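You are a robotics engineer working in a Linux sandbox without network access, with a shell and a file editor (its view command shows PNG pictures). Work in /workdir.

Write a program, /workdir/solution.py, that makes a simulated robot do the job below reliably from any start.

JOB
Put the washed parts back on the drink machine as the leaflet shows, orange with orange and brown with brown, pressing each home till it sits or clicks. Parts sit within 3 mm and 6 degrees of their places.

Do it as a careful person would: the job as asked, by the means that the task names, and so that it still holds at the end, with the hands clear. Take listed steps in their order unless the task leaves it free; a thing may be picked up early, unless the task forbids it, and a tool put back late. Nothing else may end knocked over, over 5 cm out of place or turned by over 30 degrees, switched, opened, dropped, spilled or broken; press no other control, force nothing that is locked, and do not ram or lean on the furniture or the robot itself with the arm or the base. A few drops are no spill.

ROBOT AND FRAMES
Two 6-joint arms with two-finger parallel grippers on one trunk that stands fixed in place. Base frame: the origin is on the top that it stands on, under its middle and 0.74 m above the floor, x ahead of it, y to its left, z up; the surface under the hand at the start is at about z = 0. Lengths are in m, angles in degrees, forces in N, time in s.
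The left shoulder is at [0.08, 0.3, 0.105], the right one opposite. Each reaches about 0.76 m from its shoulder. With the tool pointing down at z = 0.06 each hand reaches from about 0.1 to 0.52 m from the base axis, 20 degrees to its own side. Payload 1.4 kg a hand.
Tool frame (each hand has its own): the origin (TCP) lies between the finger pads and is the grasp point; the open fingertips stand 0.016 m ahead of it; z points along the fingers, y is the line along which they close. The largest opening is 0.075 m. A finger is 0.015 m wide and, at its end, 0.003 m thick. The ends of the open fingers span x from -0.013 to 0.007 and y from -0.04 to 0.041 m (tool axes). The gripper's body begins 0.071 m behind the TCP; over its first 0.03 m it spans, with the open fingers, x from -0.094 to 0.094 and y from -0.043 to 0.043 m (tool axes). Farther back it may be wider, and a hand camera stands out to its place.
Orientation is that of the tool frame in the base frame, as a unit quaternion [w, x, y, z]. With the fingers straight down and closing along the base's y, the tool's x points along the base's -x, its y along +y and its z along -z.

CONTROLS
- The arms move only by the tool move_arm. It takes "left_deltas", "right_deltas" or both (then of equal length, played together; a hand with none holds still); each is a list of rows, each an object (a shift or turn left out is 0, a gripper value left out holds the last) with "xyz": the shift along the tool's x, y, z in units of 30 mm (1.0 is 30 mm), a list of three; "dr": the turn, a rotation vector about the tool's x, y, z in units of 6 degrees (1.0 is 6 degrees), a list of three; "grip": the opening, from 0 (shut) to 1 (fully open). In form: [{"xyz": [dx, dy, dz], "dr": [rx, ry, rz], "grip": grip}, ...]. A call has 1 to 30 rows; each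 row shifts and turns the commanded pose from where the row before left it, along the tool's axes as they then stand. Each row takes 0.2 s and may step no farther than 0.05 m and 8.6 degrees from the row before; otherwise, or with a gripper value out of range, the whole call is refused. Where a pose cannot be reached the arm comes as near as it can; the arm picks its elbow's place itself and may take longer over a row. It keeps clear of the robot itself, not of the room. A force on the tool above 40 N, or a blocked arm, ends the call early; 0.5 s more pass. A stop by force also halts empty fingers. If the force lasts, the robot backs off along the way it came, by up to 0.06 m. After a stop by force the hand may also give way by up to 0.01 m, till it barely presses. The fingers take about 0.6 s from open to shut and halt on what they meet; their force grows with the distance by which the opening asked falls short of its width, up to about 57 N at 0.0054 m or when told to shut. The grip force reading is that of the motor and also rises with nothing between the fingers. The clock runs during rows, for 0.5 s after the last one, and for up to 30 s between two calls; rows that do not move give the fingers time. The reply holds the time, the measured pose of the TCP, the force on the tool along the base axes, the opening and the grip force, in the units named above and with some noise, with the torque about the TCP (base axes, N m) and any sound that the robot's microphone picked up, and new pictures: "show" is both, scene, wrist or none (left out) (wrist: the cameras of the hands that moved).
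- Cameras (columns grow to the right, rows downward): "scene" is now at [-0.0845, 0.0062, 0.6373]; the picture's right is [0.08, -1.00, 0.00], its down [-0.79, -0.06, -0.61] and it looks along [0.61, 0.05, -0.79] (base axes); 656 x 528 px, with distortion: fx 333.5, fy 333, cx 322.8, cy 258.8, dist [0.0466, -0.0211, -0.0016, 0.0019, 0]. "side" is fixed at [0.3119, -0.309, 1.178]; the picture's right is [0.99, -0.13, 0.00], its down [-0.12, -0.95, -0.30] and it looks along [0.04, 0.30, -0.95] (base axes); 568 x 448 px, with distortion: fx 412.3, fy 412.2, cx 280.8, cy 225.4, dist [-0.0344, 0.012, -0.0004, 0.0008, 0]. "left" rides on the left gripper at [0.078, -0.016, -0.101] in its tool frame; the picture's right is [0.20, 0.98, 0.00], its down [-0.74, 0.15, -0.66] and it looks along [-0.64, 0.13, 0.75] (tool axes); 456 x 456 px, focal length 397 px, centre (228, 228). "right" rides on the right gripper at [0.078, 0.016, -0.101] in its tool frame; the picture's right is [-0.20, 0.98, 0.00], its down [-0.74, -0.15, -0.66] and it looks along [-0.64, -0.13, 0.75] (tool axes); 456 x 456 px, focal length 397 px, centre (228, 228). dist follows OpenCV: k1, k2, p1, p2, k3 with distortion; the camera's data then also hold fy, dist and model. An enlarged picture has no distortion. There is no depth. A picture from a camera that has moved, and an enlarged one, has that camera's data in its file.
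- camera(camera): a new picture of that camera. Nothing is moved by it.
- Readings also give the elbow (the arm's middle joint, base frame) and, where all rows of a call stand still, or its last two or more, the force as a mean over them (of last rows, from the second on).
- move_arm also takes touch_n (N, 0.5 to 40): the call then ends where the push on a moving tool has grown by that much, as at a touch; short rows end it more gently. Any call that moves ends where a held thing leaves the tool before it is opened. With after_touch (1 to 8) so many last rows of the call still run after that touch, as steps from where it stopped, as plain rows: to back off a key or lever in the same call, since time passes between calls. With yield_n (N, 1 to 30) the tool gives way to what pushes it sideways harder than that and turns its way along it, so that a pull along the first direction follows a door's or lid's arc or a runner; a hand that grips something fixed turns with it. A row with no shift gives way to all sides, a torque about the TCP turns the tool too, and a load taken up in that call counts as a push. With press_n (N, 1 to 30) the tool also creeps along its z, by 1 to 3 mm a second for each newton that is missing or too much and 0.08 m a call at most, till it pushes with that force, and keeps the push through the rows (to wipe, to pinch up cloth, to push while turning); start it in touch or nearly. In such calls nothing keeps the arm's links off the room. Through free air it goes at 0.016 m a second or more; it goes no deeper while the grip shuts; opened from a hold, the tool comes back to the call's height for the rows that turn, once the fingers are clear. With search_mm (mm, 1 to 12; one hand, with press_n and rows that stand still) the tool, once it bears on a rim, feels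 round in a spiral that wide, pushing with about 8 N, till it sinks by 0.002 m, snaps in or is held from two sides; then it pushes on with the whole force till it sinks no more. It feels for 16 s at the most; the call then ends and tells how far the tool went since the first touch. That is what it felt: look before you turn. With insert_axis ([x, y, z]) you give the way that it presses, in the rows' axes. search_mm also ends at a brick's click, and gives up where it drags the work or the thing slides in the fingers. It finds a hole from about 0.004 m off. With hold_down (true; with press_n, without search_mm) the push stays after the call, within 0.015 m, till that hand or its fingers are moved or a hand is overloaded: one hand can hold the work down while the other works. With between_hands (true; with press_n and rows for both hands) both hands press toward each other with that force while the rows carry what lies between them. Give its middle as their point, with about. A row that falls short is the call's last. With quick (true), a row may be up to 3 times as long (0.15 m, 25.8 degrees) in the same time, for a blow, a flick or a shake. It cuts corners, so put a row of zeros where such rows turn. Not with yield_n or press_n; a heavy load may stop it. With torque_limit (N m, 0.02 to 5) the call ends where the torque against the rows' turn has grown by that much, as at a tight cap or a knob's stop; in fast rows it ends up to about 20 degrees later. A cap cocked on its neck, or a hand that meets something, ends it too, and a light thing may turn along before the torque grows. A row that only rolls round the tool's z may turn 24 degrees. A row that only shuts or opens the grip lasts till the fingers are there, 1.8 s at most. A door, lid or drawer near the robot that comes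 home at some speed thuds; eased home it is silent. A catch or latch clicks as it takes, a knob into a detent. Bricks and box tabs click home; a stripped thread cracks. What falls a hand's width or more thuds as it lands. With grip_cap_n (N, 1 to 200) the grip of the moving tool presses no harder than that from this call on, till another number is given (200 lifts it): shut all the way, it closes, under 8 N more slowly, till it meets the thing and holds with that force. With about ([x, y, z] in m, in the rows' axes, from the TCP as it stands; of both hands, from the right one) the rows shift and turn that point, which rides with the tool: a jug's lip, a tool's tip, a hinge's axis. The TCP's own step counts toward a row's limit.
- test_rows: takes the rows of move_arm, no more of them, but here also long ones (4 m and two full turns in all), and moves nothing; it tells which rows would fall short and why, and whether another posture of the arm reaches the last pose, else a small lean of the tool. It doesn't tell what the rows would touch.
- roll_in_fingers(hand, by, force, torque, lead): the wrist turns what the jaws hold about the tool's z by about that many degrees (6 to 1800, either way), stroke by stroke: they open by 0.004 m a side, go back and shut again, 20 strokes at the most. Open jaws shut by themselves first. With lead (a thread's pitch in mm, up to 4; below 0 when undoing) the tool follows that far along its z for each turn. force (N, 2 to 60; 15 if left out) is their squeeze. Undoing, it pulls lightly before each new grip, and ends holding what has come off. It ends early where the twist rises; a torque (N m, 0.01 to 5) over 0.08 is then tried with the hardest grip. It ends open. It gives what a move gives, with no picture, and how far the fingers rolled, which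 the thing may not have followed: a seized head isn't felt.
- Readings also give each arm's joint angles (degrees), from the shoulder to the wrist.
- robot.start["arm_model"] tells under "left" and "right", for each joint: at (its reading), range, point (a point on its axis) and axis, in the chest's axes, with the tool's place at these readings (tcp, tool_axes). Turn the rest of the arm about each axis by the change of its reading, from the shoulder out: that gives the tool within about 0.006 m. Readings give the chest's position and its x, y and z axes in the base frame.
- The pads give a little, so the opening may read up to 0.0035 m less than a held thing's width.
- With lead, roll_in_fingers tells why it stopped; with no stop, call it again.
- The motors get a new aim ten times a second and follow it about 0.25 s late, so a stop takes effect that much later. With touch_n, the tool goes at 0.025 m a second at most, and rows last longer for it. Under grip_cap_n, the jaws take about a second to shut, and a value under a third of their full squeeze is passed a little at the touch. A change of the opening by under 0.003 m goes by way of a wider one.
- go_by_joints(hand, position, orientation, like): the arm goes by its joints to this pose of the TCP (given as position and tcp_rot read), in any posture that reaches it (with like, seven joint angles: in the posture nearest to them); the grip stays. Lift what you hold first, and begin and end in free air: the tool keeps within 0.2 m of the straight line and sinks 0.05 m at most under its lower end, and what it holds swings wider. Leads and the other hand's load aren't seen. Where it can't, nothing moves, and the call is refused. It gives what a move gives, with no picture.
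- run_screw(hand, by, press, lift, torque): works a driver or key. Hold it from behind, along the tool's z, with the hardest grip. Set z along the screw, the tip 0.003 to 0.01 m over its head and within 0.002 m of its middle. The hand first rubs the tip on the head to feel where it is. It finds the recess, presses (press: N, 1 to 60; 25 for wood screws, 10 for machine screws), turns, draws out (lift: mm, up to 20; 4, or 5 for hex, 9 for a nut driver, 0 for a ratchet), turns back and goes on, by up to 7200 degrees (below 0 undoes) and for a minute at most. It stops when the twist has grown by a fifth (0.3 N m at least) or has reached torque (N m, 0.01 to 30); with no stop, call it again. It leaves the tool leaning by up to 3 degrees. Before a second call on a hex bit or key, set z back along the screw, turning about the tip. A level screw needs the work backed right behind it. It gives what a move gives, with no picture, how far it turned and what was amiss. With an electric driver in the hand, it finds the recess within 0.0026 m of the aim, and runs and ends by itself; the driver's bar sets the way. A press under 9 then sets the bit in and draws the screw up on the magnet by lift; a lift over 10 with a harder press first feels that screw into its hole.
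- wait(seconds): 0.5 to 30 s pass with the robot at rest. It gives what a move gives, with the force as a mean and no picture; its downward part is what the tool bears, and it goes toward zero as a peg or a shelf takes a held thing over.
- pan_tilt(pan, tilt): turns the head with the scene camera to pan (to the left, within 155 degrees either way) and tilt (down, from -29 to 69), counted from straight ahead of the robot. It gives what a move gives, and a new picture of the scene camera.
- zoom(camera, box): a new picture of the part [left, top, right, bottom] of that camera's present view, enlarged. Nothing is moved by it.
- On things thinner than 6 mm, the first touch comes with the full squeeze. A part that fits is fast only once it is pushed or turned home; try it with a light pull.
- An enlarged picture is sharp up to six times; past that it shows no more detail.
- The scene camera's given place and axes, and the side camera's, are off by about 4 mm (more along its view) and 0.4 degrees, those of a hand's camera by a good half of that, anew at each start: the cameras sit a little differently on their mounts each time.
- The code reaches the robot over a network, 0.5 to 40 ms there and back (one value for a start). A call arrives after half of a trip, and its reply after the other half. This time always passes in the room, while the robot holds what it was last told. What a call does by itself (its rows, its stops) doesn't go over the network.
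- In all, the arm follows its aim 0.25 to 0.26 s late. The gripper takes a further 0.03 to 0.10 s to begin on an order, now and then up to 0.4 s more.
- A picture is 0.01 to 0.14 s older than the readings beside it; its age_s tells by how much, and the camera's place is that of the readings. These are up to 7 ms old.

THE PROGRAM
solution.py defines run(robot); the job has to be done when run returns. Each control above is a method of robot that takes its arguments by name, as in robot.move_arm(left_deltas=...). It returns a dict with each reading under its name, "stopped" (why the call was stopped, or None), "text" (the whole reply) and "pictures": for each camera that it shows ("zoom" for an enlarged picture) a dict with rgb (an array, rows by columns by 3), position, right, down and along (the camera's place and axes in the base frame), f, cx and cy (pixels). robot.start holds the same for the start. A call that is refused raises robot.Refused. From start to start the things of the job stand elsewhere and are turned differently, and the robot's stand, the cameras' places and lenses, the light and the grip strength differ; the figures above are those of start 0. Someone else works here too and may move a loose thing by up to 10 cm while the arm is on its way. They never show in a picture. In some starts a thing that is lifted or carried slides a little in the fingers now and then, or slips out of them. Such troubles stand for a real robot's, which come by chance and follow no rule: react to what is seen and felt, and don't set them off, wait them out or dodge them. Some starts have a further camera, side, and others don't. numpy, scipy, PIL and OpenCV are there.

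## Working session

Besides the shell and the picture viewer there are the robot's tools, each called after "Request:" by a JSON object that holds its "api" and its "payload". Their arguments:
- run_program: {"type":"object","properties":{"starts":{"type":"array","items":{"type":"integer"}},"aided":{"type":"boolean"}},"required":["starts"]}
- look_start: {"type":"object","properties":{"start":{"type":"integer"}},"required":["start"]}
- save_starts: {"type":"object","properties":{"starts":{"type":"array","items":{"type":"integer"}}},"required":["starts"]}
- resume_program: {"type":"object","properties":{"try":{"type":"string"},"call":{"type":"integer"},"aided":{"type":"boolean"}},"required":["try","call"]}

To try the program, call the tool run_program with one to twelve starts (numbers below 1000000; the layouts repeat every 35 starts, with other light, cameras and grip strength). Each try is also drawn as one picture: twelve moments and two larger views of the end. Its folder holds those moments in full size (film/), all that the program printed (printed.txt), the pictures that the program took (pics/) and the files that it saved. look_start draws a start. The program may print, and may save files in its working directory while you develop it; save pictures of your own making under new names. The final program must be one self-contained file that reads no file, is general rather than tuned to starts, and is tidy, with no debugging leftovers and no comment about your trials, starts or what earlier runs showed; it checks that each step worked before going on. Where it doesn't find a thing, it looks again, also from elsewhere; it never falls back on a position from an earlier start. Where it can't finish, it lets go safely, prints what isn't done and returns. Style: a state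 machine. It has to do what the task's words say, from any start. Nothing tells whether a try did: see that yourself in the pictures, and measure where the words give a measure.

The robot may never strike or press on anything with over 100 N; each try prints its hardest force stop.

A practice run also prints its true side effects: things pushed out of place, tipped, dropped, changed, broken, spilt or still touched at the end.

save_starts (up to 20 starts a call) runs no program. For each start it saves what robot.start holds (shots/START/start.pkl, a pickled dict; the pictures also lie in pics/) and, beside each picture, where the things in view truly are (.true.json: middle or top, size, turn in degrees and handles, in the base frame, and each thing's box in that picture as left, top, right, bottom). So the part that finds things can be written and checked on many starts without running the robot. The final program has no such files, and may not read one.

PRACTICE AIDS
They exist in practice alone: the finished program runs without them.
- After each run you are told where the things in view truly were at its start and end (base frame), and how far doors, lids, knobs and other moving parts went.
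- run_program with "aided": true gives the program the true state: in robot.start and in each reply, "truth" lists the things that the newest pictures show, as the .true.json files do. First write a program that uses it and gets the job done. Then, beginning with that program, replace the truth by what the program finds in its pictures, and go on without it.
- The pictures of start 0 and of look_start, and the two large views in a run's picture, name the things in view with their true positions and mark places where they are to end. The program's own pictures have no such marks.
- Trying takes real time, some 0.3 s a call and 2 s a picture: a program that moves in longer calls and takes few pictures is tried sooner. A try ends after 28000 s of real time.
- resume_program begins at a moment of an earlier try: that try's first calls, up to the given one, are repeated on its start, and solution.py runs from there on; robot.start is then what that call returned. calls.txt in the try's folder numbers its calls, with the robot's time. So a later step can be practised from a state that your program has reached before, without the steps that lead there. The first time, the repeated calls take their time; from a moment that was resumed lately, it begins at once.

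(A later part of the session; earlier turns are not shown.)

```bash
cd /workdir; wc -l src/*; ls runs | tail -30
```

```text
   143 src/10_geometry.py
   178 src/20_solids.py
   154 src/30_shapes.py
   190 src/35_parts.py
   281 src/40_vision.py
   129 src/50_kinematics.py
   246 src/60_arm.py
   137 src/70_planning.py
   269 src/80_bench.py
   145 src/85_grasps.py
   442 src/90_job.py
  2314 total
022_start0
022_start5
023_start1
023_start2
023_start3
023_start4
024_start10
024_start11
024_start12
024_start5
024_start6
024_start7
024_start8
024_start9
025_start13
025_start14
025_start15
025_start16
025_start17
025_start18
025_start19
025_start6
026_start0
026_start13
026_start14
026_start15
026_start16
026_start17
026_start18
026_start19
```

```bash
cd /workdir; cat src/90_job.py
```

```text
# --------------------------------------------------------------------------
# The job, as a state machine: each state does one step and names the next
# --------------------------------------------------------------------------

PATIENCE = 6


def aside(side):
    return hand_at(150, 470 * side, 190, 50 * side, 15)


def drawn_back(hand):
    return shift(z=15) @ hand @ shift(z=-20)


class Job:
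    def __init__(self, robot):
        self.robot, self.bench = robot, Bench(robot)
        self.todo = list(self.bench.parts)
        self.failures = Counter()       # of each state, with the present part
        self.arm, self.grasp, self.origin = self.bench.arms[LEFT], None, None
        self.gate = self.misses = 0

    def run(self, state=None):
        state = state or self.rise
        while state:
            try:
                state = state()
            except (Trouble, self.robot.Refused) as trouble:
                state = self.after(state, trouble)

    def after(self, state, trouble):
        """The state that follows on a step that did not work."""
        self.failures[state.__name__] += 1
        self.bench.pause()
        if self.failures[state.__name__] < PATIENCE:
            again = (self.rise, self.survey, self.calibrate, self.release, self.put_back, self.finish)
            return state if state in again else self.recover
        if state == self.finish:
            print(f"Not done: drawing the hands clear ({trouble}).")
            return None
        if state == self.put_back:
            print(f"Not done: laying down what is held ({trouble}).")
            return self.finish
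        print(f"Not done: {self.part.title} ({trouble})", *(part.title for part in self.todo[1:]), sep=", ")
        return self.put_back

    # Where the present part is, and where it has to go

    @property
    def part(self):
        return self.todo[0]

    @property
    def kind(self):
        return self.part.kind

    @property
    def other(self):
        return self.bench.arms[-self.arm.side]

    @property
    def planner(self):
        return Planner(self.bench, self.part, sum(self.failures.values()))

    @property
    def home(self):
        return self.bench.machine.world @ self.part.home

    @property
    def way(self):
        return self.bench.machine.world[:3, :3] @ self.kind.way

    @property
    def leads(self):
        return np.array(self.kind.gates[self.gate].leads) * MM

    @property
    def leading(self):
        """The middle of the leading points, in the hand."""
        return carry(self.part.local, self.leads.mean(0))

    @property
    def stations(self):
        """The part's poses through its gate; from the second miss on, each try aims a little elsewhere."""
        count = max(self.misses - 1, 0)
        across = min(0.6 * count, 2.5) * np.roll([np.cos(2.4 * count), np.sin(2.4 * count), 0], self.kind.level)
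        return [shift(*across) @ station for station in self.kind.stations(self.arm.side, self.gate)]

    def before(self, distance):
        return shift(*-distance * self.kind.way) @ self.stations[0]

    def carrying(self, station):
        """The hand's pose that brings the part to a pose relative to its home."""
        return self.home @ station @ inverse(self.part.local)

    def off(self, station):
        """How far (mm) the part's leading points are from those of a pose: short of it, and beside the way."""
        miss = (carry(self.home @ station, self.leads) - carry(self.part.world, self.leads)) / MM
        return (miss @ self.way).max(), np.linalg.norm(np.cross(miss, self.way), axis=1).max()

    def past_gate(self):
        short, beside = self.off(self.kind.gates[self.gate].place)
        return beside < 7 and (short < -1.5 or self.arm.clicked)

    def near_gate(self):
        short, beside = self.off(self.kind.gates[self.gate].place)
        return beside < 12 and short < 12

    def sits(self):
        """Whether the last look showed the part in its place; what has been put right before is judged more mildly."""
        distance, angle = np.array(self.part.astray()) / (1 + self.failures["check"] / 4)
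        return self.part.pressed and self.bench.sight(self.part) > 0.25 and distance < 2.4 and angle < 4.5

    # Moves that several states share

    def go(self, arm, goal, opening=None):
        room = Room(arm, self.bench.obstacles(arm), arm.width if opening is None else opening, arm.held)
        arm.travel(room.route(arm.chain.joints(goal)), opening=opening)

    def clear_view(self):
        for side, arm in self.bench.arms.items():
            if arm.held is None:
                self.go(arm, aside(side))

    def vantages(self, side):
        return (self.bench.machine.world @ hand_at(-40, 190 * side, 190, -10 * side, 20),
                self.bench.mats[side].world @ hand_at(-110, 0, 150, 0, 10))

    def post(self, arm, station, bodies):
        """Bring a hand to where it sees the part at a station, clear of the other arm's bodies."""
        x, y, z = carry(self.part.home @ station, self.part.shape.middle) / MM
        posts, costs = [], []
        for back, out, high, yaw, pitch in product(range(-190, 0, 30), range(110, 240, 30), range(160, 330, 25),
                                                   (-14, 0, 14), (-7, 0, 7)):
            ahead, across = x - back, y - out * arm.side
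            aim = np.arctan2([across, z - high], [ahead, np.hypot(ahead, across) + 128]) / DEG
            posts.append(hand_at(back, out * arm.side, high, aim[0] + yaw, aim[1] + 60 + pitch))
            costs.append(abs(high - z - 75) / 40 + abs(abs(aim[0]) - 65) / 12 + abs(out - 150) / 60
                         + abs(yaw) / 14 + abs(pitch) / 7)
        posts, costs = np.array([*self.bench.machine.world @ posts, aside(arm.side)]), np.array([*costs, 40])
        room = Room(arm, self.bench.standing() + bodies, 0)
        q = arm.chain.joints(posts)
        costs += 15 / np.maximum(room.leeway(q), 0.1) + np.maximum(12 - room.leeway(q), 0) / 2
        good = np.r_[np.argsort(costs)[:500], -1]
        gaps = room.gaps(q[good]) / MM
        self.go(arm, posts[good[np.nanargmin(costs[good] + 15 / np.maximum(gaps, 0.1) + np.maximum(28 - gaps, 0) / 2)]], 0)
        self.bench.look(arm)

    def post_watcher(self, *workings):
        """Let the other hand watch the part go in, clear of the working arm at some poses."""
        arm, opening = self.arm, self.kind.opening(self.kind.width)
        ghosts = [body for working in workings for body in arm.ghost(arm.chain.joints(working), opening)]
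        loads = [Body("load", arm.held.shape, working @ arm.held.local) for working in workings if arm.held]
        self.post(self.other, self.before(0), ghosts + loads)

    def look(self):
        self.bench.look(self.arm, self.part, self.other)

    def let_go(self, arm):
        if arm.held is not None:
            arm.held.attach(self.bench.machine)
            arm.held = None
        if arm.shut and arm.width > 0.6:
            arm.grip(self.kind.opening(arm.width))
        arm.travel(way_out(arm, arm.hand.world, arm.width, self.bench.obstacles(arm)), 14)

    # The states

    def rise(self):
        for side, arm in self.bench.arms.items():
            up = shift(-40, 0, 60) @ arm.hand.world @ spin(y=-12)
            first = arm.line(up) if arm.hand.world[2, 3] < 160 * MM else [arm.q]
            arm.travel(np.vstack([first, arm.chain.joints(aside(side))]), 40)
        return self.survey

    def survey(self):
        tries = self.failures["survey"]
        self.bench.survey((0, 10, -10)[tries % 3], 52 + 6 * (tries // 3))
        for part in self.bench.missing(self.todo):
            self.bench.search(part)
        self.bench.remember()
        return self.calibrate

    def calibrate(self):
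        for side, arm in self.bench.arms.items():
            self.bench.find_fingers(arm)
            for place in self.vantages(side):
                self.go(arm, place)
                self.bench.look(arm)
        return self.plan

    def plan(self):
        if self.failures["regrasp"] >= PATIENCE:
            raise Trouble("no grip takes it home")
        self.origin, self.gate = self.part.world, 0
        self.grasp = self.planner.grasp()
        self.arm = self.grasp.arm
        self.failures["regrasp"] += self.grasp.spot is not None
        return self.pick

    def pick(self):
        bench, arm, other, part, grasp = self.bench, self.arm, self.other, self.part, self.grasp
        grip, opening = grasp.turn @ grasp.grip, self.kind.opening(grasp.width)
        reach = arm.line(shift(z=50) @ part.world @ grip, part.world @ grip)
        if other.held is None and not Room(arm, other.bodies, opening).gaps(reach).min() > 25 * MM:
            self.go(other, aside(other.side))
        above = inverse(part.world) @ arm.chain.tool(way_out(arm, part.world @ grip, opening, bench.obstacles(arm))[-1])
        self.go(arm, part.world @ above, opening)
        bench.look(arm, part)
        if bench.sight(part) < 0.25 - 0.02 * self.failures["pick"] or (not self.failures["pick"] and bench.missing(self.todo)):
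            raise Trouble("it is not where it was")
        arm.travel(np.vstack([arm.line(part.world @ above), arm.line(part.world @ grip, part.world @ above)]), 12)
        arm.span = grasp.width
        arm.grip(0)
        if not arm.holding():
            raise Trouble("the fingers did not close on it")
        self.origin, part.placed, part.pressed = part.world, False, False
        part.put(part.world @ grasp.turn)
        part.doubt = seen_from(grasp.turn, part.doubt) + seen_from(inverse(grasp.grip), spread(0.1, 1.5, 0.1, 0.01, 0.01, 2))
        arm.held, arm.clicked, part.taken = part, False, inverse(grasp.grip)
        if other.held is part:
            self.let_go(other)
            part.doubt = spread(2, 2, 2, 2, 2, 2)
        bench.look(arm, part)
        part.attach(arm.hand)
        part.taken = part.local
        if grasp.spot is None and self.past_gate():
            self.post_watcher(arm.hand.world)
            self.look()
            return self.advance
        return self.lift

    def lift(self):
        arm = self.arm
        room = Room(arm, self.bench.obstacles(arm), arm.width)
        tops = [shift(z=height) @ arm.hand.world for height in (35, 25, 15)]
        arm.glide(next((top for top in tops if np.isfinite(room.strain(top[None]))[0]), tops[-1]))
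        self.bench.look(arm, self.part)
        return self.carry if self.grasp.spot is None else self.set_down

    def set_down(self):
        arm, part, spot, handed = self.arm, self.part, self.grasp.spot, self.grasp.handed
        self.go(self.other, aside(self.other.side))
        self.go(arm, shift(z=15) @ spot @ inverse(part.local))
        self.bench.look(arm, part)
        arm.push(spot @ inverse(part.local), DOWN, carry(part.local, part.shape.middle), 0 if handed else 3)
        self.bench.look(arm, part)
        part.attach(self.bench.machine)
        part.doubt = spread(2, 2, 2, 1.5, 1.5, 2)
        if not handed:
            part.lay(spot)
            self.let_go(arm)
        return self.plan

    def carry(self):
        arm, part, kind = self.arm, self.part, self.kind
        strains = self.planner.placing(arm, kind.alike @ inverse(part.local), 4)
        if self.grasp.spot is not None or arm.span != kind.width or not np.isfinite(strains.min()):
            self.grasp = self.planner.regrasp(arm)
            return self.set_down
        turned = inverse(kind.alike[strains.argmin()])
        part.local, part.taken, self.gate = part.local @ turned, part.taken @ turned, 0
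        if arm.side != part.side:
            self.go(self.other, aside(self.other.side))
            self.go(arm, self.carrying(self.before(15)))
        self.post_watcher(self.carrying(self.before(10)), self.carrying(kind.rest))
        self.go(arm, self.carrying(self.before(15)))
        self.look()
        return self.align

    def align(self):
        within = 2.2 if self.kind.gates[self.gate].cant else 1.3
        for _ in range(3):
            self.arm.approach(self.carrying(self.before(3)), self.way, carry(self.part.local, self.leads), 0.6 * within)
            self.look()
            if self.off(self.before(3))[1] < within:
                break
        return self.enter

    def enter(self):
        arm, force = self.arm, self.kind.gates[self.gate].force
        arm.clicked = False
        if force:
            arm.push(self.carrying(self.before(-2)), self.way, self.leading, force, wiggle=self.misses % 2 * force / 2)
        else:
            arm.feel([self.carrying(station) for station in self.stations[1:]])
        self.look()
        if self.past_gate():
            return self.advance
        self.misses += 1
        if self.misses % 4 == 0:
            raise Trouble("it does not go in")
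        return self.align

    def advance(self):
        if self.gate + 1 == len(self.kind.gates):
            return self.press
        self.gate, self.misses = self.gate + 1, 0
        if self.past_gate():
            return self.advance
        self.arm.glide(self.carrying(self.before(6)), 4)
        return self.align

    def press(self):
        arm, kind, failed = self.arm, self.kind, self.failures["press"]
        for force in kind.forces:
            arm.push(self.carrying(kind.rest), self.way, self.leading, force)
            if not arm.clicked or self.off(kind.rest)[0] > 2.5:
                self.look()
            short, beside = self.off(kind.rest)
            within = 8 if kind.shoves is not None else 1.5 + arm.clicked + failed / 2
            caught = arm.clicked or not kind.clicks or (failed and force == kind.forces[-1])
            if caught and short < within and beside < within + 3.5:
                self.part.pressed = True
                return self.release
        raise Trouble("it does not go all the way in")

    def release(self):
        part = self.part
        part.placed, part.doubt = True, spread(2, 2, 2, 2, 2, 2)
        self.let_go(self.arm)
        if self.kind.shoves is not None:
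            return self.shove
        part.local = part.home
        for seat in self.bench.parts:
            if part.goes_on(seat) and seat.kind.shoves is not None:
                self.todo.insert(0, seat)
                return self.shove
        return self.check

    def shove(self):
        arm, part, kind = self.arm, self.part, self.kind
        opening, back = (kind.opening(kind.width), np.eye(4)) if kind.wiggles else (0, shift(*-10 * kind.way))
        room = Room(arm, self.bench.obstacles(arm, part), opening)
        strains = room.strain(part.world @ back @ kind.shoves, 2) + room.strain(self.home @ kind.shoves, 2)
        if not np.isfinite(strains.min()):
            raise Trouble("no finger reaches it")
        hand = kind.shoves[strains.argmin()]
        start, goal = part.world @ back @ hand, self.home @ shift(*3 * kind.way) @ hand
        if Room(arm, self.other.bodies, opening).gaps(arm.chain.joints(np.array([start, goal]))).min() < 12 * MM:
            self.post_watcher(start, goal)
        self.go(arm, drawn_back(start), opening)
        self.look()
        arm.approach(part.world @ back @ hand, self.way, TIPS[:1], 1.5)
        arm.grip(0)
        for wiggle in (0, *kind.wiggles):
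            arm.push(goal, self.way, TIPS[1], kind.forces[-1], 6, wiggle)
            if (goal - arm.hand.world)[:3, 3] @ self.way < 5.5 * MM:
                break
        arm.grip(opening)
        arm.glide(self.home @ shift(*-20 * kind.way) @ hand)
        part.local, part.doubt, part.pressed = part.home, spread(*kind.slack) / 8, True
        self.let_go(arm)
        return self.check

    def check(self):
        part = self.part
        self.look()
        if not self.sits():
            for arm in (self.arm, self.other):
                self.post(arm, np.eye(4), self.bench.arms[-arm.side].bodies)
            self.look()
        if not self.sits():
            raise Trouble("it does not sit in its place")
        self.todo.pop(0)
        astray = motion(difference(part.home, part.local) * [1, 1, 0, 0, 0, part.kind.turns != ROUND])
        for other in self.todo:
            if other.goes_on(part) and not other.placed:
                other.home = part.home @ astray @ inverse(part.home) @ other.home
        if self.todo and self.part.placed:
            return self.check
        self.failures, self.gate, self.misses = Counter(), 0, 0
        return self.plan if self.todo else self.finish

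    def recover(self):
        part = self.part
        if self.other.held is part:
            self.arm.held = None
            self.let_go(self.arm)
            self.arm = self.other
        arm = self.arm
        if arm.held is not None and arm.holding():
            part.parent, part.local = arm.hand, part.taken
            if self.grasp.spot is None and self.near_gate():
                self.look()
                return self.advance if self.past_gate() else self.align
            self.bench.look(arm, part)
            return self.carry
        if arm.held is not None and self.near_gate():
            return self.release
        self.let_go(arm)
        if part.placed and self.bench.sight(part) > 0.25:
            return self.shove if self.kind.shoves is not None and self.off(np.eye(4))[1] < 8 else self.plan
        return self.search

    def search(self):
        bench, part, last = self.bench, self.part, self.part.middle
        moved = bench.missing(self.todo[1:])
        self.clear_view()
        part.put(self.origin)
        bench.take_stock({})
        for other in dict.fromkeys(moved + bench.missing(self.todo[1:])):
            bench.search(other) or bench.search_all(other, "scene", bench.overview, bench.changes(other))
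        doubts = self.failures["pick"] + self.failures["plan"]
        if not (doubts < 2 and bench.search(part)) and not any(bench.search_all(part, *way) for way in self.outlooks(last)):
            raise Trouble("it was not found")
        part.face_home()
        part.placed = part.astray()[0] < 15
        return self.plan

    def outlooks(self, last):
        """Cameras with the points of their views at which to seek the part, for as long as they are asked for."""
        bench = self.bench
        likely = np.array([self.part.middle, last * [1, 1, 0], carry(self.home, self.part.shape.middle)])
        yield "scene", bench.overview, [*bench.changes(self.part), *bench.overview.project(likely)]
        for side, arm in bench.arms.items():
            for place in self.vantages(side):
                self.go(arm, place)
                bench.look(arm)
                yield arm.name, arm.view, bench.oddities(self.part, arm.view)
            self.go(arm, aside(side))

    def put_back(self):
        """Lay what is still held where it came from."""
        for arm in self.bench.arms.values():
            if arm.held is not None:
                if arm.holding() and arm.held.parent is arm.hand and not self.past_gate():
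                    self.go(arm, shift(z=25) @ self.origin @ inverse(arm.held.local))
                    self.bench.look(arm, arm.held)
                    arm.glide(self.origin @ inverse(arm.held.local), 4)
                self.let_go(arm)
        return self.finish

    def finish(self):
        self.clear_view()


def run(robot):
    Job(robot).run()
```

```bash
cd /workdir; cat src/10_geometry.py src/20_solids.py src/30_shapes.py
```

```text
from collections import Counter
from contextlib import suppress
from dataclasses import dataclass, replace
from itertools import product

import cv2
import numpy as np
from scipy.linalg import block_diag
from scipy.ndimage import maximum_filter
from scipy.sparse.csgraph import dijkstra
from scipy.spatial import ConvexHull
from scipy.spatial.transform import Rotation

MM = 0.001
DEG = np.pi / 180


# --------------------------------------------------------------------------
# Rigid motions
# --------------------------------------------------------------------------

def turn(vector):
    """Rotation matrix of a rotation vector."""
    return cv2.Rodrigues(np.asarray(vector, float).reshape(3, 1))[0]


def turn_vector(matrix):
    return Rotation.from_matrix(matrix).as_rotvec()


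def pose(matrix=None, position=(0, 0, 0)):
    result = np.eye(4)
    if matrix is not None:
        result[:3, :3] = matrix
    result[:3, 3] = position
    return result


def shift(x=0.0, y=0.0, z=0.0):
    """A translation, given in mm."""
    return pose(None, np.array([x, y, z]) * MM)


def spin(x=0.0, y=0.0, z=0.0):
    """A rotation, given as a vector in degrees."""
    return pose(turn(np.array([x, y, z]) * DEG))


def tilt(point, x=0.0, y=0.0):
    """A rotation about a point, given in mm."""
    return shift(*point) @ spin(x, y) @ inverse(shift(*point))


def hand_at(x, y, z, yaw=0.0, pitch=0.0):
    """A pose of the hand, with the fingers pointing down and by the pitch forward."""
    return shift(x, y, z) @ spin(z=yaw) @ spin(y=180 - pitch)


def inverse(frame):
    return pose(frame[:3, :3].T, -frame[:3, :3].T @ frame[:3, 3])


def carry(frame, points):
    return np.asarray(points) @ frame[:3, :3].T + frame[:3, 3]


def carry_each(frames, points):
    return points @ np.swapaxes(frames[..., :3, :3], -1, -2) + frames[..., None, :3, 3]


def motion(twist):
    return pose(turn(twist[3:]), twist[:3])


def difference(a, b):
    """The shift and turn that take pose a to pose b, in a's axes."""
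    between = inverse(a) @ b
    return np.r_[between[:3, 3], turn_vector(between[:3, :3])]


def blend(a, b, share):
    return a @ motion(difference(a, b) * share)


def heading(frame):
    return np.arctan2(frame[1, 0], frame[0, 0]) / DEG


def lean(frame):
    return np.arccos(np.clip(frame[2, 2], -1, 1)) / DEG


def unit(vectors):
    return vectors / np.maximum(np.linalg.norm(vectors, axis=-1, keepdims=True), 1e-12)


def spread(x, y, z, roll, pitch, yaw):
    """The covariance of a pose, from its standard deviations in mm and degrees."""
    return np.diag(np.array([x * MM, y * MM, z * MM, roll * DEG, pitch * DEG, yaw * DEG]) ** 2)


def lying(xy, yaw):
    """The covariance of the pose of something that lies on a level."""
    return spread(xy, xy, 0.05, 0.02, 0.02, yaw)


def adjoint(frames):
    """Takes a small motion in a frame's own axes to the same motion in its parent's."""
    result = np.zeros((*frames.shape[:-2], 6, 6))
    result[..., :3, :3] = result[..., 3:, 3:] = frames[..., :3, :3]
    result[..., :3, 3:] = np.cross(frames[..., :3, 3:], frames[..., :3, :3], axis=-2)
    return result


def seen_from(frame, covariance):
    """The covariance of a pose, for another pose that is fixed to it."""
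    back = adjoint(inverse(frame))
    return back @ covariance @ back.T


class Frame:
    """A pose relative to a parent frame."""

    def __init__(self, local=None, parent=None):
        self.local = np.eye(4) if local is None else local
        self.parent = parent

    @property
    def world(self):
        return self.local if self.parent is None else self.parent.world @ self.local

    def put(self, world):
        self.local = world if self.parent is None else inverse(self.parent.world) @ world

    def attach(self, parent):
        world = self.world
        self.parent = parent
        self.put(world)

    def rides_on(self, other):
        return self is other or (self.parent is not None and self.parent.rides_on(other))


# --------------------------------------------------------------------------
# Solids: what a ray meets, and where the edges run (measures in mm)
# --------------------------------------------------------------------------

EDGE_STEP = 1.237 * MM
FAR = 9.0
UNKNOWN = (-1, -1, -1)
AXES = {"z": np.eye(3), "x": turn([0, 90 * DEG, 0]), "y": turn([-90 * DEG, 0, 0])}


def along_line(a, b):
    count = int(np.linalg.norm(b - a) / EDGE_STEP) + 1
    share = (np.arange(count)[:, None] + 0.5) / count
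    return a + (b - a) * share, np.tile(unit(b - a), (count, 1))


class Block:
    """A convex piece; a plain one hides what is behind it but shows no edges."""

    def __init__(self, corners, colour, plain=False):
        self.corners = np.asarray(corners, float) * MM
        self.colour = colour
        hull = ConvexHull(self.corners)
        planes = hull.equations
        self.planes = planes[np.unique(planes.round(6), axis=0, return_index=True)[1]]
        creases = {tuple(sorted(set(hull.simplices[i]) & set(hull.simplices[j])))
                   for i, beside in enumerate(hull.neighbors) for j in beside
                   if planes[i, :3] @ planes[j, :3] < 0.97}
        self.lines = [] if plain else [along_line(*self.corners[list(ends)])
                                       for ends in sorted(creases)]


def box(xs, ys, zs, colour, plain=False):
    return Block([(x, y, z) for x in xs for y in ys for z in zs], colour, plain)


class Turned:
    """A piece turned about an axis from a profile of (radius, height) points."""

    def __init__(self, profile, colour, at=(0, 0, 0), axis="z", plain=False):
        self.profile = np.asarray(profile, float) * MM
        self.colour = colour
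        self.plain = plain
        self.place = pose(AXES[axis], np.asarray(at) * MM)
        radius, heights = self.profile[:, 0].max(), self.profile[:, 1]
        self.corners = carry(self.place, [(x, y, z) for x in (-radius, radius) for y in (-radius, radius)
                                          for z in (heights.min(), heights.max())])
        self.lines = [] if plain else [self.circle(r, h) for r, h in self.profile if r > 0]
        section = np.vstack([self.profile, self.profile * [-1, 1]])
        self.sides = ConvexHull([*section, *section - [0, 1e-5]]).equations

    def circle(self, radius, height):
        angle = np.linspace(0, 2 * np.pi, int(2 * np.pi * radius / EDGE_STEP) + 1, endpoint=False)
        cos, sin, zero = np.cos(angle), np.sin(angle), np.zeros_like(angle)
        return (carry(self.place, np.c_[radius * cos, radius * sin, zero + height]),
                np.c_[-sin, cos, zero] @ self.place[:3, :3].T)

    def core(self):
        heights = self.profile[:, 1]
        return carry(self.place, np.linspace(heights.min(), heights.max(), 20)[:, None] * [0, 0, 1])

    def outline(self, eye):
        """The lines along which the sides turn away from the eye."""
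        x, y, z = carry(inverse(self.place), eye)
        lines = []
        for (r0, h0), (r1, h1) in zip(self.profile, self.profile[1:]):
            if self.plain or h0 == h1:
                continue
            ratio = (r0 + (r1 - r0) * (z - h0) / (h1 - h0)) / np.hypot(x, y)
            for side in (-1, 1) if abs(ratio) < 1 else ():
                angle = np.arctan2(y, x) + side * np.arccos(ratio)
                ends = [(r * np.cos(angle), r * np.sin(angle), h) for r, h in ((r0, h0), (r1, h1))]
                lines.append(along_line(*carry(self.place, ends)))
        return lines

    def distance(self, points):
        """How far points lie outside, were the piece filled."""
        local = carry(inverse(self.place), points)
        return (np.c_[np.hypot(local[:, 0], local[:, 1]), local[:, 2], np.ones(len(local))] @ self.sides.T).max(1)

    def cast(self, eye, rays):
        origin, ways = carry(inverse(self.place), eye), rays @ self.place[:3, :3]
        best, normal = np.full(len(rays), FAR), np.zeros((len(rays), 3))
        for (r0, h0), (r1, h1) in zip(self.profile, self.profile[1:]):
            if h0 == h1:
                roots = [(h0 - origin[2]) / ways[:, 2]]
            else:
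                slope = (r1 - r0) / (h1 - h0)
                radius = r0 + slope * (origin[2] - h0)
                a = ways[:, 0] ** 2 + ways[:, 1] ** 2 - (slope * ways[:, 2]) ** 2
                b = ways[:, :2] @ origin[:2] - radius * slope * ways[:, 2]
                root = np.sqrt(b * b - a * (origin[:2] @ origin[:2] - radius ** 2))
                roots = [(-b - root) / a, (-b + root) / a]
            for depth in roots:
                point = origin + ways * depth[:, None]
                reach = np.hypot(point[:, 0], point[:, 1])
                within = (reach - r0) * (reach - r1) if h0 == h1 else (point[:, 2] - h0) * (point[:, 2] - h1)
                hit = (within <= 0) & (depth > 0) & (depth < best)
                best[hit] = depth[hit]
                normal[hit] = np.c_[point[hit, :2] / reach[hit, None] * (h1 - h0), np.full(hit.sum(), r0 - r1)]
        return best, unit(normal) @ self.place[:3, :3].T


class Shape:
    def __init__(self, *pieces):
        self.blocks = [p for p in pieces if isinstance(p, Block)]
        self.turned = [p for p in pieces if isinstance(p, Turned)]
        self.lines = [line for p in pieces for line in p.lines]
        self.points = np.vstack([np.zeros((0, 3)), *(line[0] for line in self.lines)])
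        corners = np.vstack([p.corners for p in pieces])
        self.low, self.high = corners.min(0), corners.max(0)
        self.middle, self.bounds = (self.low + self.high) / 2, np.array(list(product(*zip(self.low, self.high))))
        if self.blocks:
            most = max(len(b.planes) for b in self.blocks)
            self.planes = np.array([np.resize(b.planes, (most, 4)) for b in self.blocks])
            self.colours = np.array([b.colour for b in self.blocks], float)

    def edges(self, eye):
        lines = self.lines + [line for p in self.turned for line in p.outline(eye)]
        if not lines:
            return np.zeros((0, 3)), np.zeros((0, 3))
        return np.vstack([line[0] for line in lines]), np.vstack([line[1] for line in lines])

    def distance(self, points):
        """How far points lie outside, or a little less."""
        gaps = [piece.distance(points) for piece in self.turned]
        if self.blocks:
            gaps.append((self.planes @ np.vstack([points.T, np.ones(len(points))])).max(1).min(0))
        return np.min(gaps, 0)

    def cast(self, eye, rays):
        """Which rays come near, and the depth, normal and colour of what each meets first."""
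        low, high = ((corner - eye)[:, None] / rays.T.copy() for corner in (self.low - MM, self.high + MM))
        near = np.flatnonzero(np.maximum(low, high).min(0) > np.minimum(low, high).max(0, initial=0))
        rays = rays[near]
        depth, normal, colour = np.full(len(near), FAR), np.zeros((len(near), 3)), np.zeros((len(near), 3))
        if self.blocks and len(near):
            slope = self.planes[..., :3] @ rays.T
            cross = -(self.planes @ [*eye, 1])[..., None] / slope
            entry = np.where(slope < 0, cross, -FAR)
            enter = entry.max(1)
            enter[(enter > np.where(slope >= 0, cross, FAR).min(1)) | (enter <= 0)] = FAR
            rows, first = np.arange(len(near)), enter.argmin(0)
            depth, colour = enter[first, rows], self.colours[first]
            normal = self.planes[first, entry[first, :, rows].argmax(1), :3]
        for piece in self.turned if len(near) else ():
            other, facing = piece.cast(eye, rays)
            hit = other < depth
            depth[hit], normal[hit], colour[hit] = other[hit], facing[hit], piece.colour
        return near, depth, normal, colour


class Body(Frame):
    def __init__(self, name, shape, local=None, parent=None):
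        super().__init__(local, parent)
        self.name, self.shape = name, shape
        self.berth = 22 * MM if name in ("arm", "hand", "finger") else 0.0

    @property
    def middle(self):
        return carry(self.world, self.shape.middle)


def trace(bodies, eye, rays):
    """Depth, normal and colour of the first surface along each ray."""
    depth = np.full(len(rays), FAR)
    normal = np.tile([0.0, 0.0, 1.0], (len(rays), 1))
    colour = np.full((len(rays), 3), -1.0)
    with np.errstate(divide="ignore", invalid="ignore"):
        for body in bodies:
            place = body.world
            near, other, facing, tint = body.shape.cast(carry(inverse(place), eye), rays @ place[:3, :3])
            hit = other < depth[near]
            index = near[hit]
            depth[index], normal[index], colour[index] = other[hit], facing[hit] @ place[:3, :3].T, tint[hit]
    return depth, normal * -np.sign((normal * rays).sum(1))[:, None], colour


# --------------------------------------------------------------------------
# The machine, its parts and the hand (mm; x away from the robot, z up)
# --------------------------------------------------------------------------

DARK, BLACK, GREY = (66, 66, 72), (25, 25, 25), (48, 48, 46)
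WHITE, STEEL, WOOD = (215, 218, 215), (125, 127, 138), (125, 100, 65)
GREEN, BLUE, SLATE, BEECH = (65, 155, 95), (60, 115, 185), (118, 135, 140), (200, 182, 130)
LEFT, RIGHT = 1, -1
SIDES = (LEFT, RIGHT)
NAMES = {LEFT: "left", RIGHT: "right"}
TINT = {LEFT: (235, 130, 35), RIGHT: (105, 58, 48)}


def both(half, middle=0.0):
    return middle - half, middle + half


def tray(xs, half, zs, wall, colour, y=0.0):
    """Four walls round a rectangle."""
    return [box((xs[0], xs[0] + wall), both(half, y), zs, colour),
            box((xs[1] - wall, xs[1]), both(half, y), zs, colour),
            *(box(xs, (y + s * half, y + s * (half - wall)), zs, colour) for s in SIDES)]


def machine_shape():
    pieces = [box((36.3, 169.5), both(109.9), (0, 171.9), DARK),
              box((-46, 36.3), both(109.9), (115, 124.6), DARK),
              box((-69, 36.3), both(109.9), (0, 7.8), DARK)]
    for s in SIDES:
        rail = [(-69, 109.9), (-69, 101.2), (-55.8, 96.1), (36.3, 96.1), (36.3, 109.9)]
        pieces += [Turned([(0, 124.65), (7.5, 124.65)], BLACK, (0, 50 * s, 0)),
                   box((56.1, 146.4), both(22.1, 50 * s), (171, 172), TINT[s]),
                   *tray((42.2, 160.5), 32.3, (171.9, 178.3), 3.2, DARK, 50 * s),
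                   box((-46, -30.5), (100.8 * s, 109.9 * s), (124.6, 160), DARK),
                   box((-46, -41.2), (94.3 * s, 100.8 * s), (124.6, 160), DARK),
                   box((-35.1, -30.5), (94.3 * s, 100.8 * s), (124.6, 160), DARK),
                   Block([(x, y * s, z) for x, y in rail for z in (7.8, 17.6)], DARK)]
    return Shape(*pieces)


def mat_shape(side):
    pieces = [box((-180, 190), (-133 * side, 156.4 * side), (0, 8), SLATE),
              box(both(13.3, -140), both(13.3, 57 * side), (8, 28.3), WOOD),
              box(both(15.3, -140), both(15.3, -10 * side), (8, 20), WOOD)]
    for x in (-40, 40):
        pieces.append(box(both(3.9, x), both(12.2, -73 * side), (8, 15), WOOD))
        pieces += [box(both(3.9, x), both(1.9, 10.3 * s - 73 * side), (15, 22.6), WOOD) for s in SIDES]
    if side == RIGHT:
        pieces += tray(both(106.7, 25), 8.9, (8, 23.5), 5.7, WOOD, 113)
    return Shape(*pieces)


def pan_shape(side):
    return Shape(box(both(47.5), both(95), (0, 3), STEEL), *tray(both(47.5), 95, (0, 17.4), 2.4, STEEL),
                 *(box(both(45.1), (84.5 * s, 92.6 * s), (3, 10.2), STEEL) for s in SIDES))


def grille_shape(side):
    slots = [box(both(33.5), both(1.5, s * (15.1 + 11.3 * i)), (2, 3.05), UNKNOWN) for s in SIDES for i in range(7)]
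    return Shape(box(both(43.6), both(91), (0, 3), STEEL), box(both(36), both(1.4), (3, 20.6), STEEL), *slots)


def nozzle_shape(side):
    return Shape(Turned([(0, 0), (5, 0), (7, 3), (7, 20.6), (13.3, 20.6), (13.3, 31.7), (9.2, 31.7), (9.2, 22.9),
                         (3.9, 22.9), (3.9, 1)], BLUE))


def funnel_shape(side):
    return Shape(Turned([(0, 0), (6.6, 0), (8.6, 3), (8.6, 9), (26.9, 22.7), (26.9, 36.8), (23.6, 36.8), (23.6, 22.6),
                         (5, 11), (5, 1)], WHITE))


def trap_shape(side):
    return Shape(Turned([(14.3, 0), (23, 0), (23, 5), (26.9, 5), (26.9, 14.6), (14.3, 14.6), (14.3, 0.01)], GREEN))


def canister_shape(side):
    spout, wide = (-69.9, -40.2), both(17.1)
    pieces = [*tray((-40.2, 69.6), 28, (0, 80), 2.9, WHITE), box((-39, 68.5), both(27), (1, 30), WHITE, plain=True),
              box(spout, wide, (8.7, 15), WHITE), box((-69.9, -60.5), wide, (31.8, 45.2), WHITE),
              box((-49.6, -40.2), wide, (31.8, 45.2), WHITE), box((-40.3, -39), both(22), (55.3, 74.1), TINT[side])]
    for s in SIDES:
        pieces += [box(spout, (8.5 * s, 17.1 * s), (15, 31.8), WHITE),
                   box((-60.5, -49.6), (6.5 * s, 17.1 * s), (31.8, 45.2), WHITE),
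                   box((-25.4, 55), (27 * s, 28.1 * s), (40, 68.2), TINT[side])]
    return Shape(*pieces)


def auger_shape(side):
    return Shape(Turned([(0, -75.3), (7.4, -75.3), (7.4, -54), (0, -54)], BLACK, axis="x"),
                 Turned([(6.7, -54), (6.7, 65)], UNKNOWN, axis="x"),
                 Turned([(6.9, 65), (2.5, 75.7), (0, 75.7)], DARK, axis="x"))


def chute_shape(side):
    tint = TINT[side]
    return Shape(box(both(24.8), both(20.4), (38.3, 42.9), tint), box((-24.8, -22.1), both(20.4), (0, 38.3), tint),
                 box(both(5, 14.8), both(5.9), (28.9, 38.3), tint, plain=True),
                 *(box((-24.8, 10.6), (17.7 * s, 20.4 * s), (0, 38.3), tint) for s in SIDES))


def lid_shape(side):
    tint = TINT[side]
    return Shape(box(both(55.9), both(28.7), (5, 8), tint), box(both(23.9), both(6.5), (8, 20.2), tint),
                 box(both(50.8), both(23.9), (0, 5), tint))


def panel_shape(side):
    discs = [Turned([(0, -2.7), (11, -2.7)], TINT[s], (-50 * s, 0, 35), "y") for s in SIDES]
    return Shape(box(both(100), both(2.5), (0, 54.8), WHITE), *discs)


def finger_shape(s):
    def section(z, xs, ys):
        return [(x, s * y, z) for x in xs for y in ys]

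    tip, knee = section(16, (-7.2, 5.2), (0, 2.2)), section(-13.1, (-30, 6.1), (0.3, 6.8))
    root = section(-56.6, (-67.3, 6.8), (2.7, 24.6))
    foot = section(-56, (-72, 9), (1, 25)) + section(-72, (-88, 9), (1, 25))
    return Shape(Block(tip + knee, GREY), Block(knee + root, GREY), Block(foot, UNKNOWN, plain=True))


def hand_shape(mount):
    """The gripper's body, and the camera on its bracket."""
    camera = carry(mount, box(both(15), both(15), (-30, -2), UNKNOWN).corners) / MM
    ends = np.array([(-15, 0, -128), camera.mean(0) - [4, 0, 0]])
    bracket = [end + [0, y, z] for end in ends for y in both(7) for z in both(7)]
    return Shape(box((-94, 8), both(44), (-97, -71), UNKNOWN, plain=True), post(32, (-200, -97), (-44, 0, 0)),
                 Block(camera, UNKNOWN, plain=True), Block(bracket, UNKNOWN, plain=True))


def post(radius, heights, at=(0, 0, 0)):
    low, high = heights
    return Turned([(0, low), (radius, low), (radius, high), (0, high)], UNKNOWN, at, plain=True)


def trunk_shape():
    """The robot's mast and the feet of its arms."""
    return Shape(post(52, (0, 50)), post(30, (50, 500), (-15, 0, 0)),
                 *(post(45, (0, 140), (60, 300 * s, 0)) for s in SIDES),
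                 *(box((22, 98), both(105, 300 * s), (0, 5), UNKNOWN, plain=True) for s in SIDES))


def table_shape():
    return Shape(box((-360, 570), (-1200, 455), (-20, 0), BEECH, plain=True))


def keep_out_shape():
    """The room behind and beside the mats, where other things stand."""
    return Shape(box((362, 600), both(280), (0, 140), UNKNOWN, plain=True),
                 box((390, 600), both(280), (0, 600), UNKNOWN, plain=True),
                 box((10, 200), (-800, -480), (0, 70), UNKNOWN, plain=True))
```

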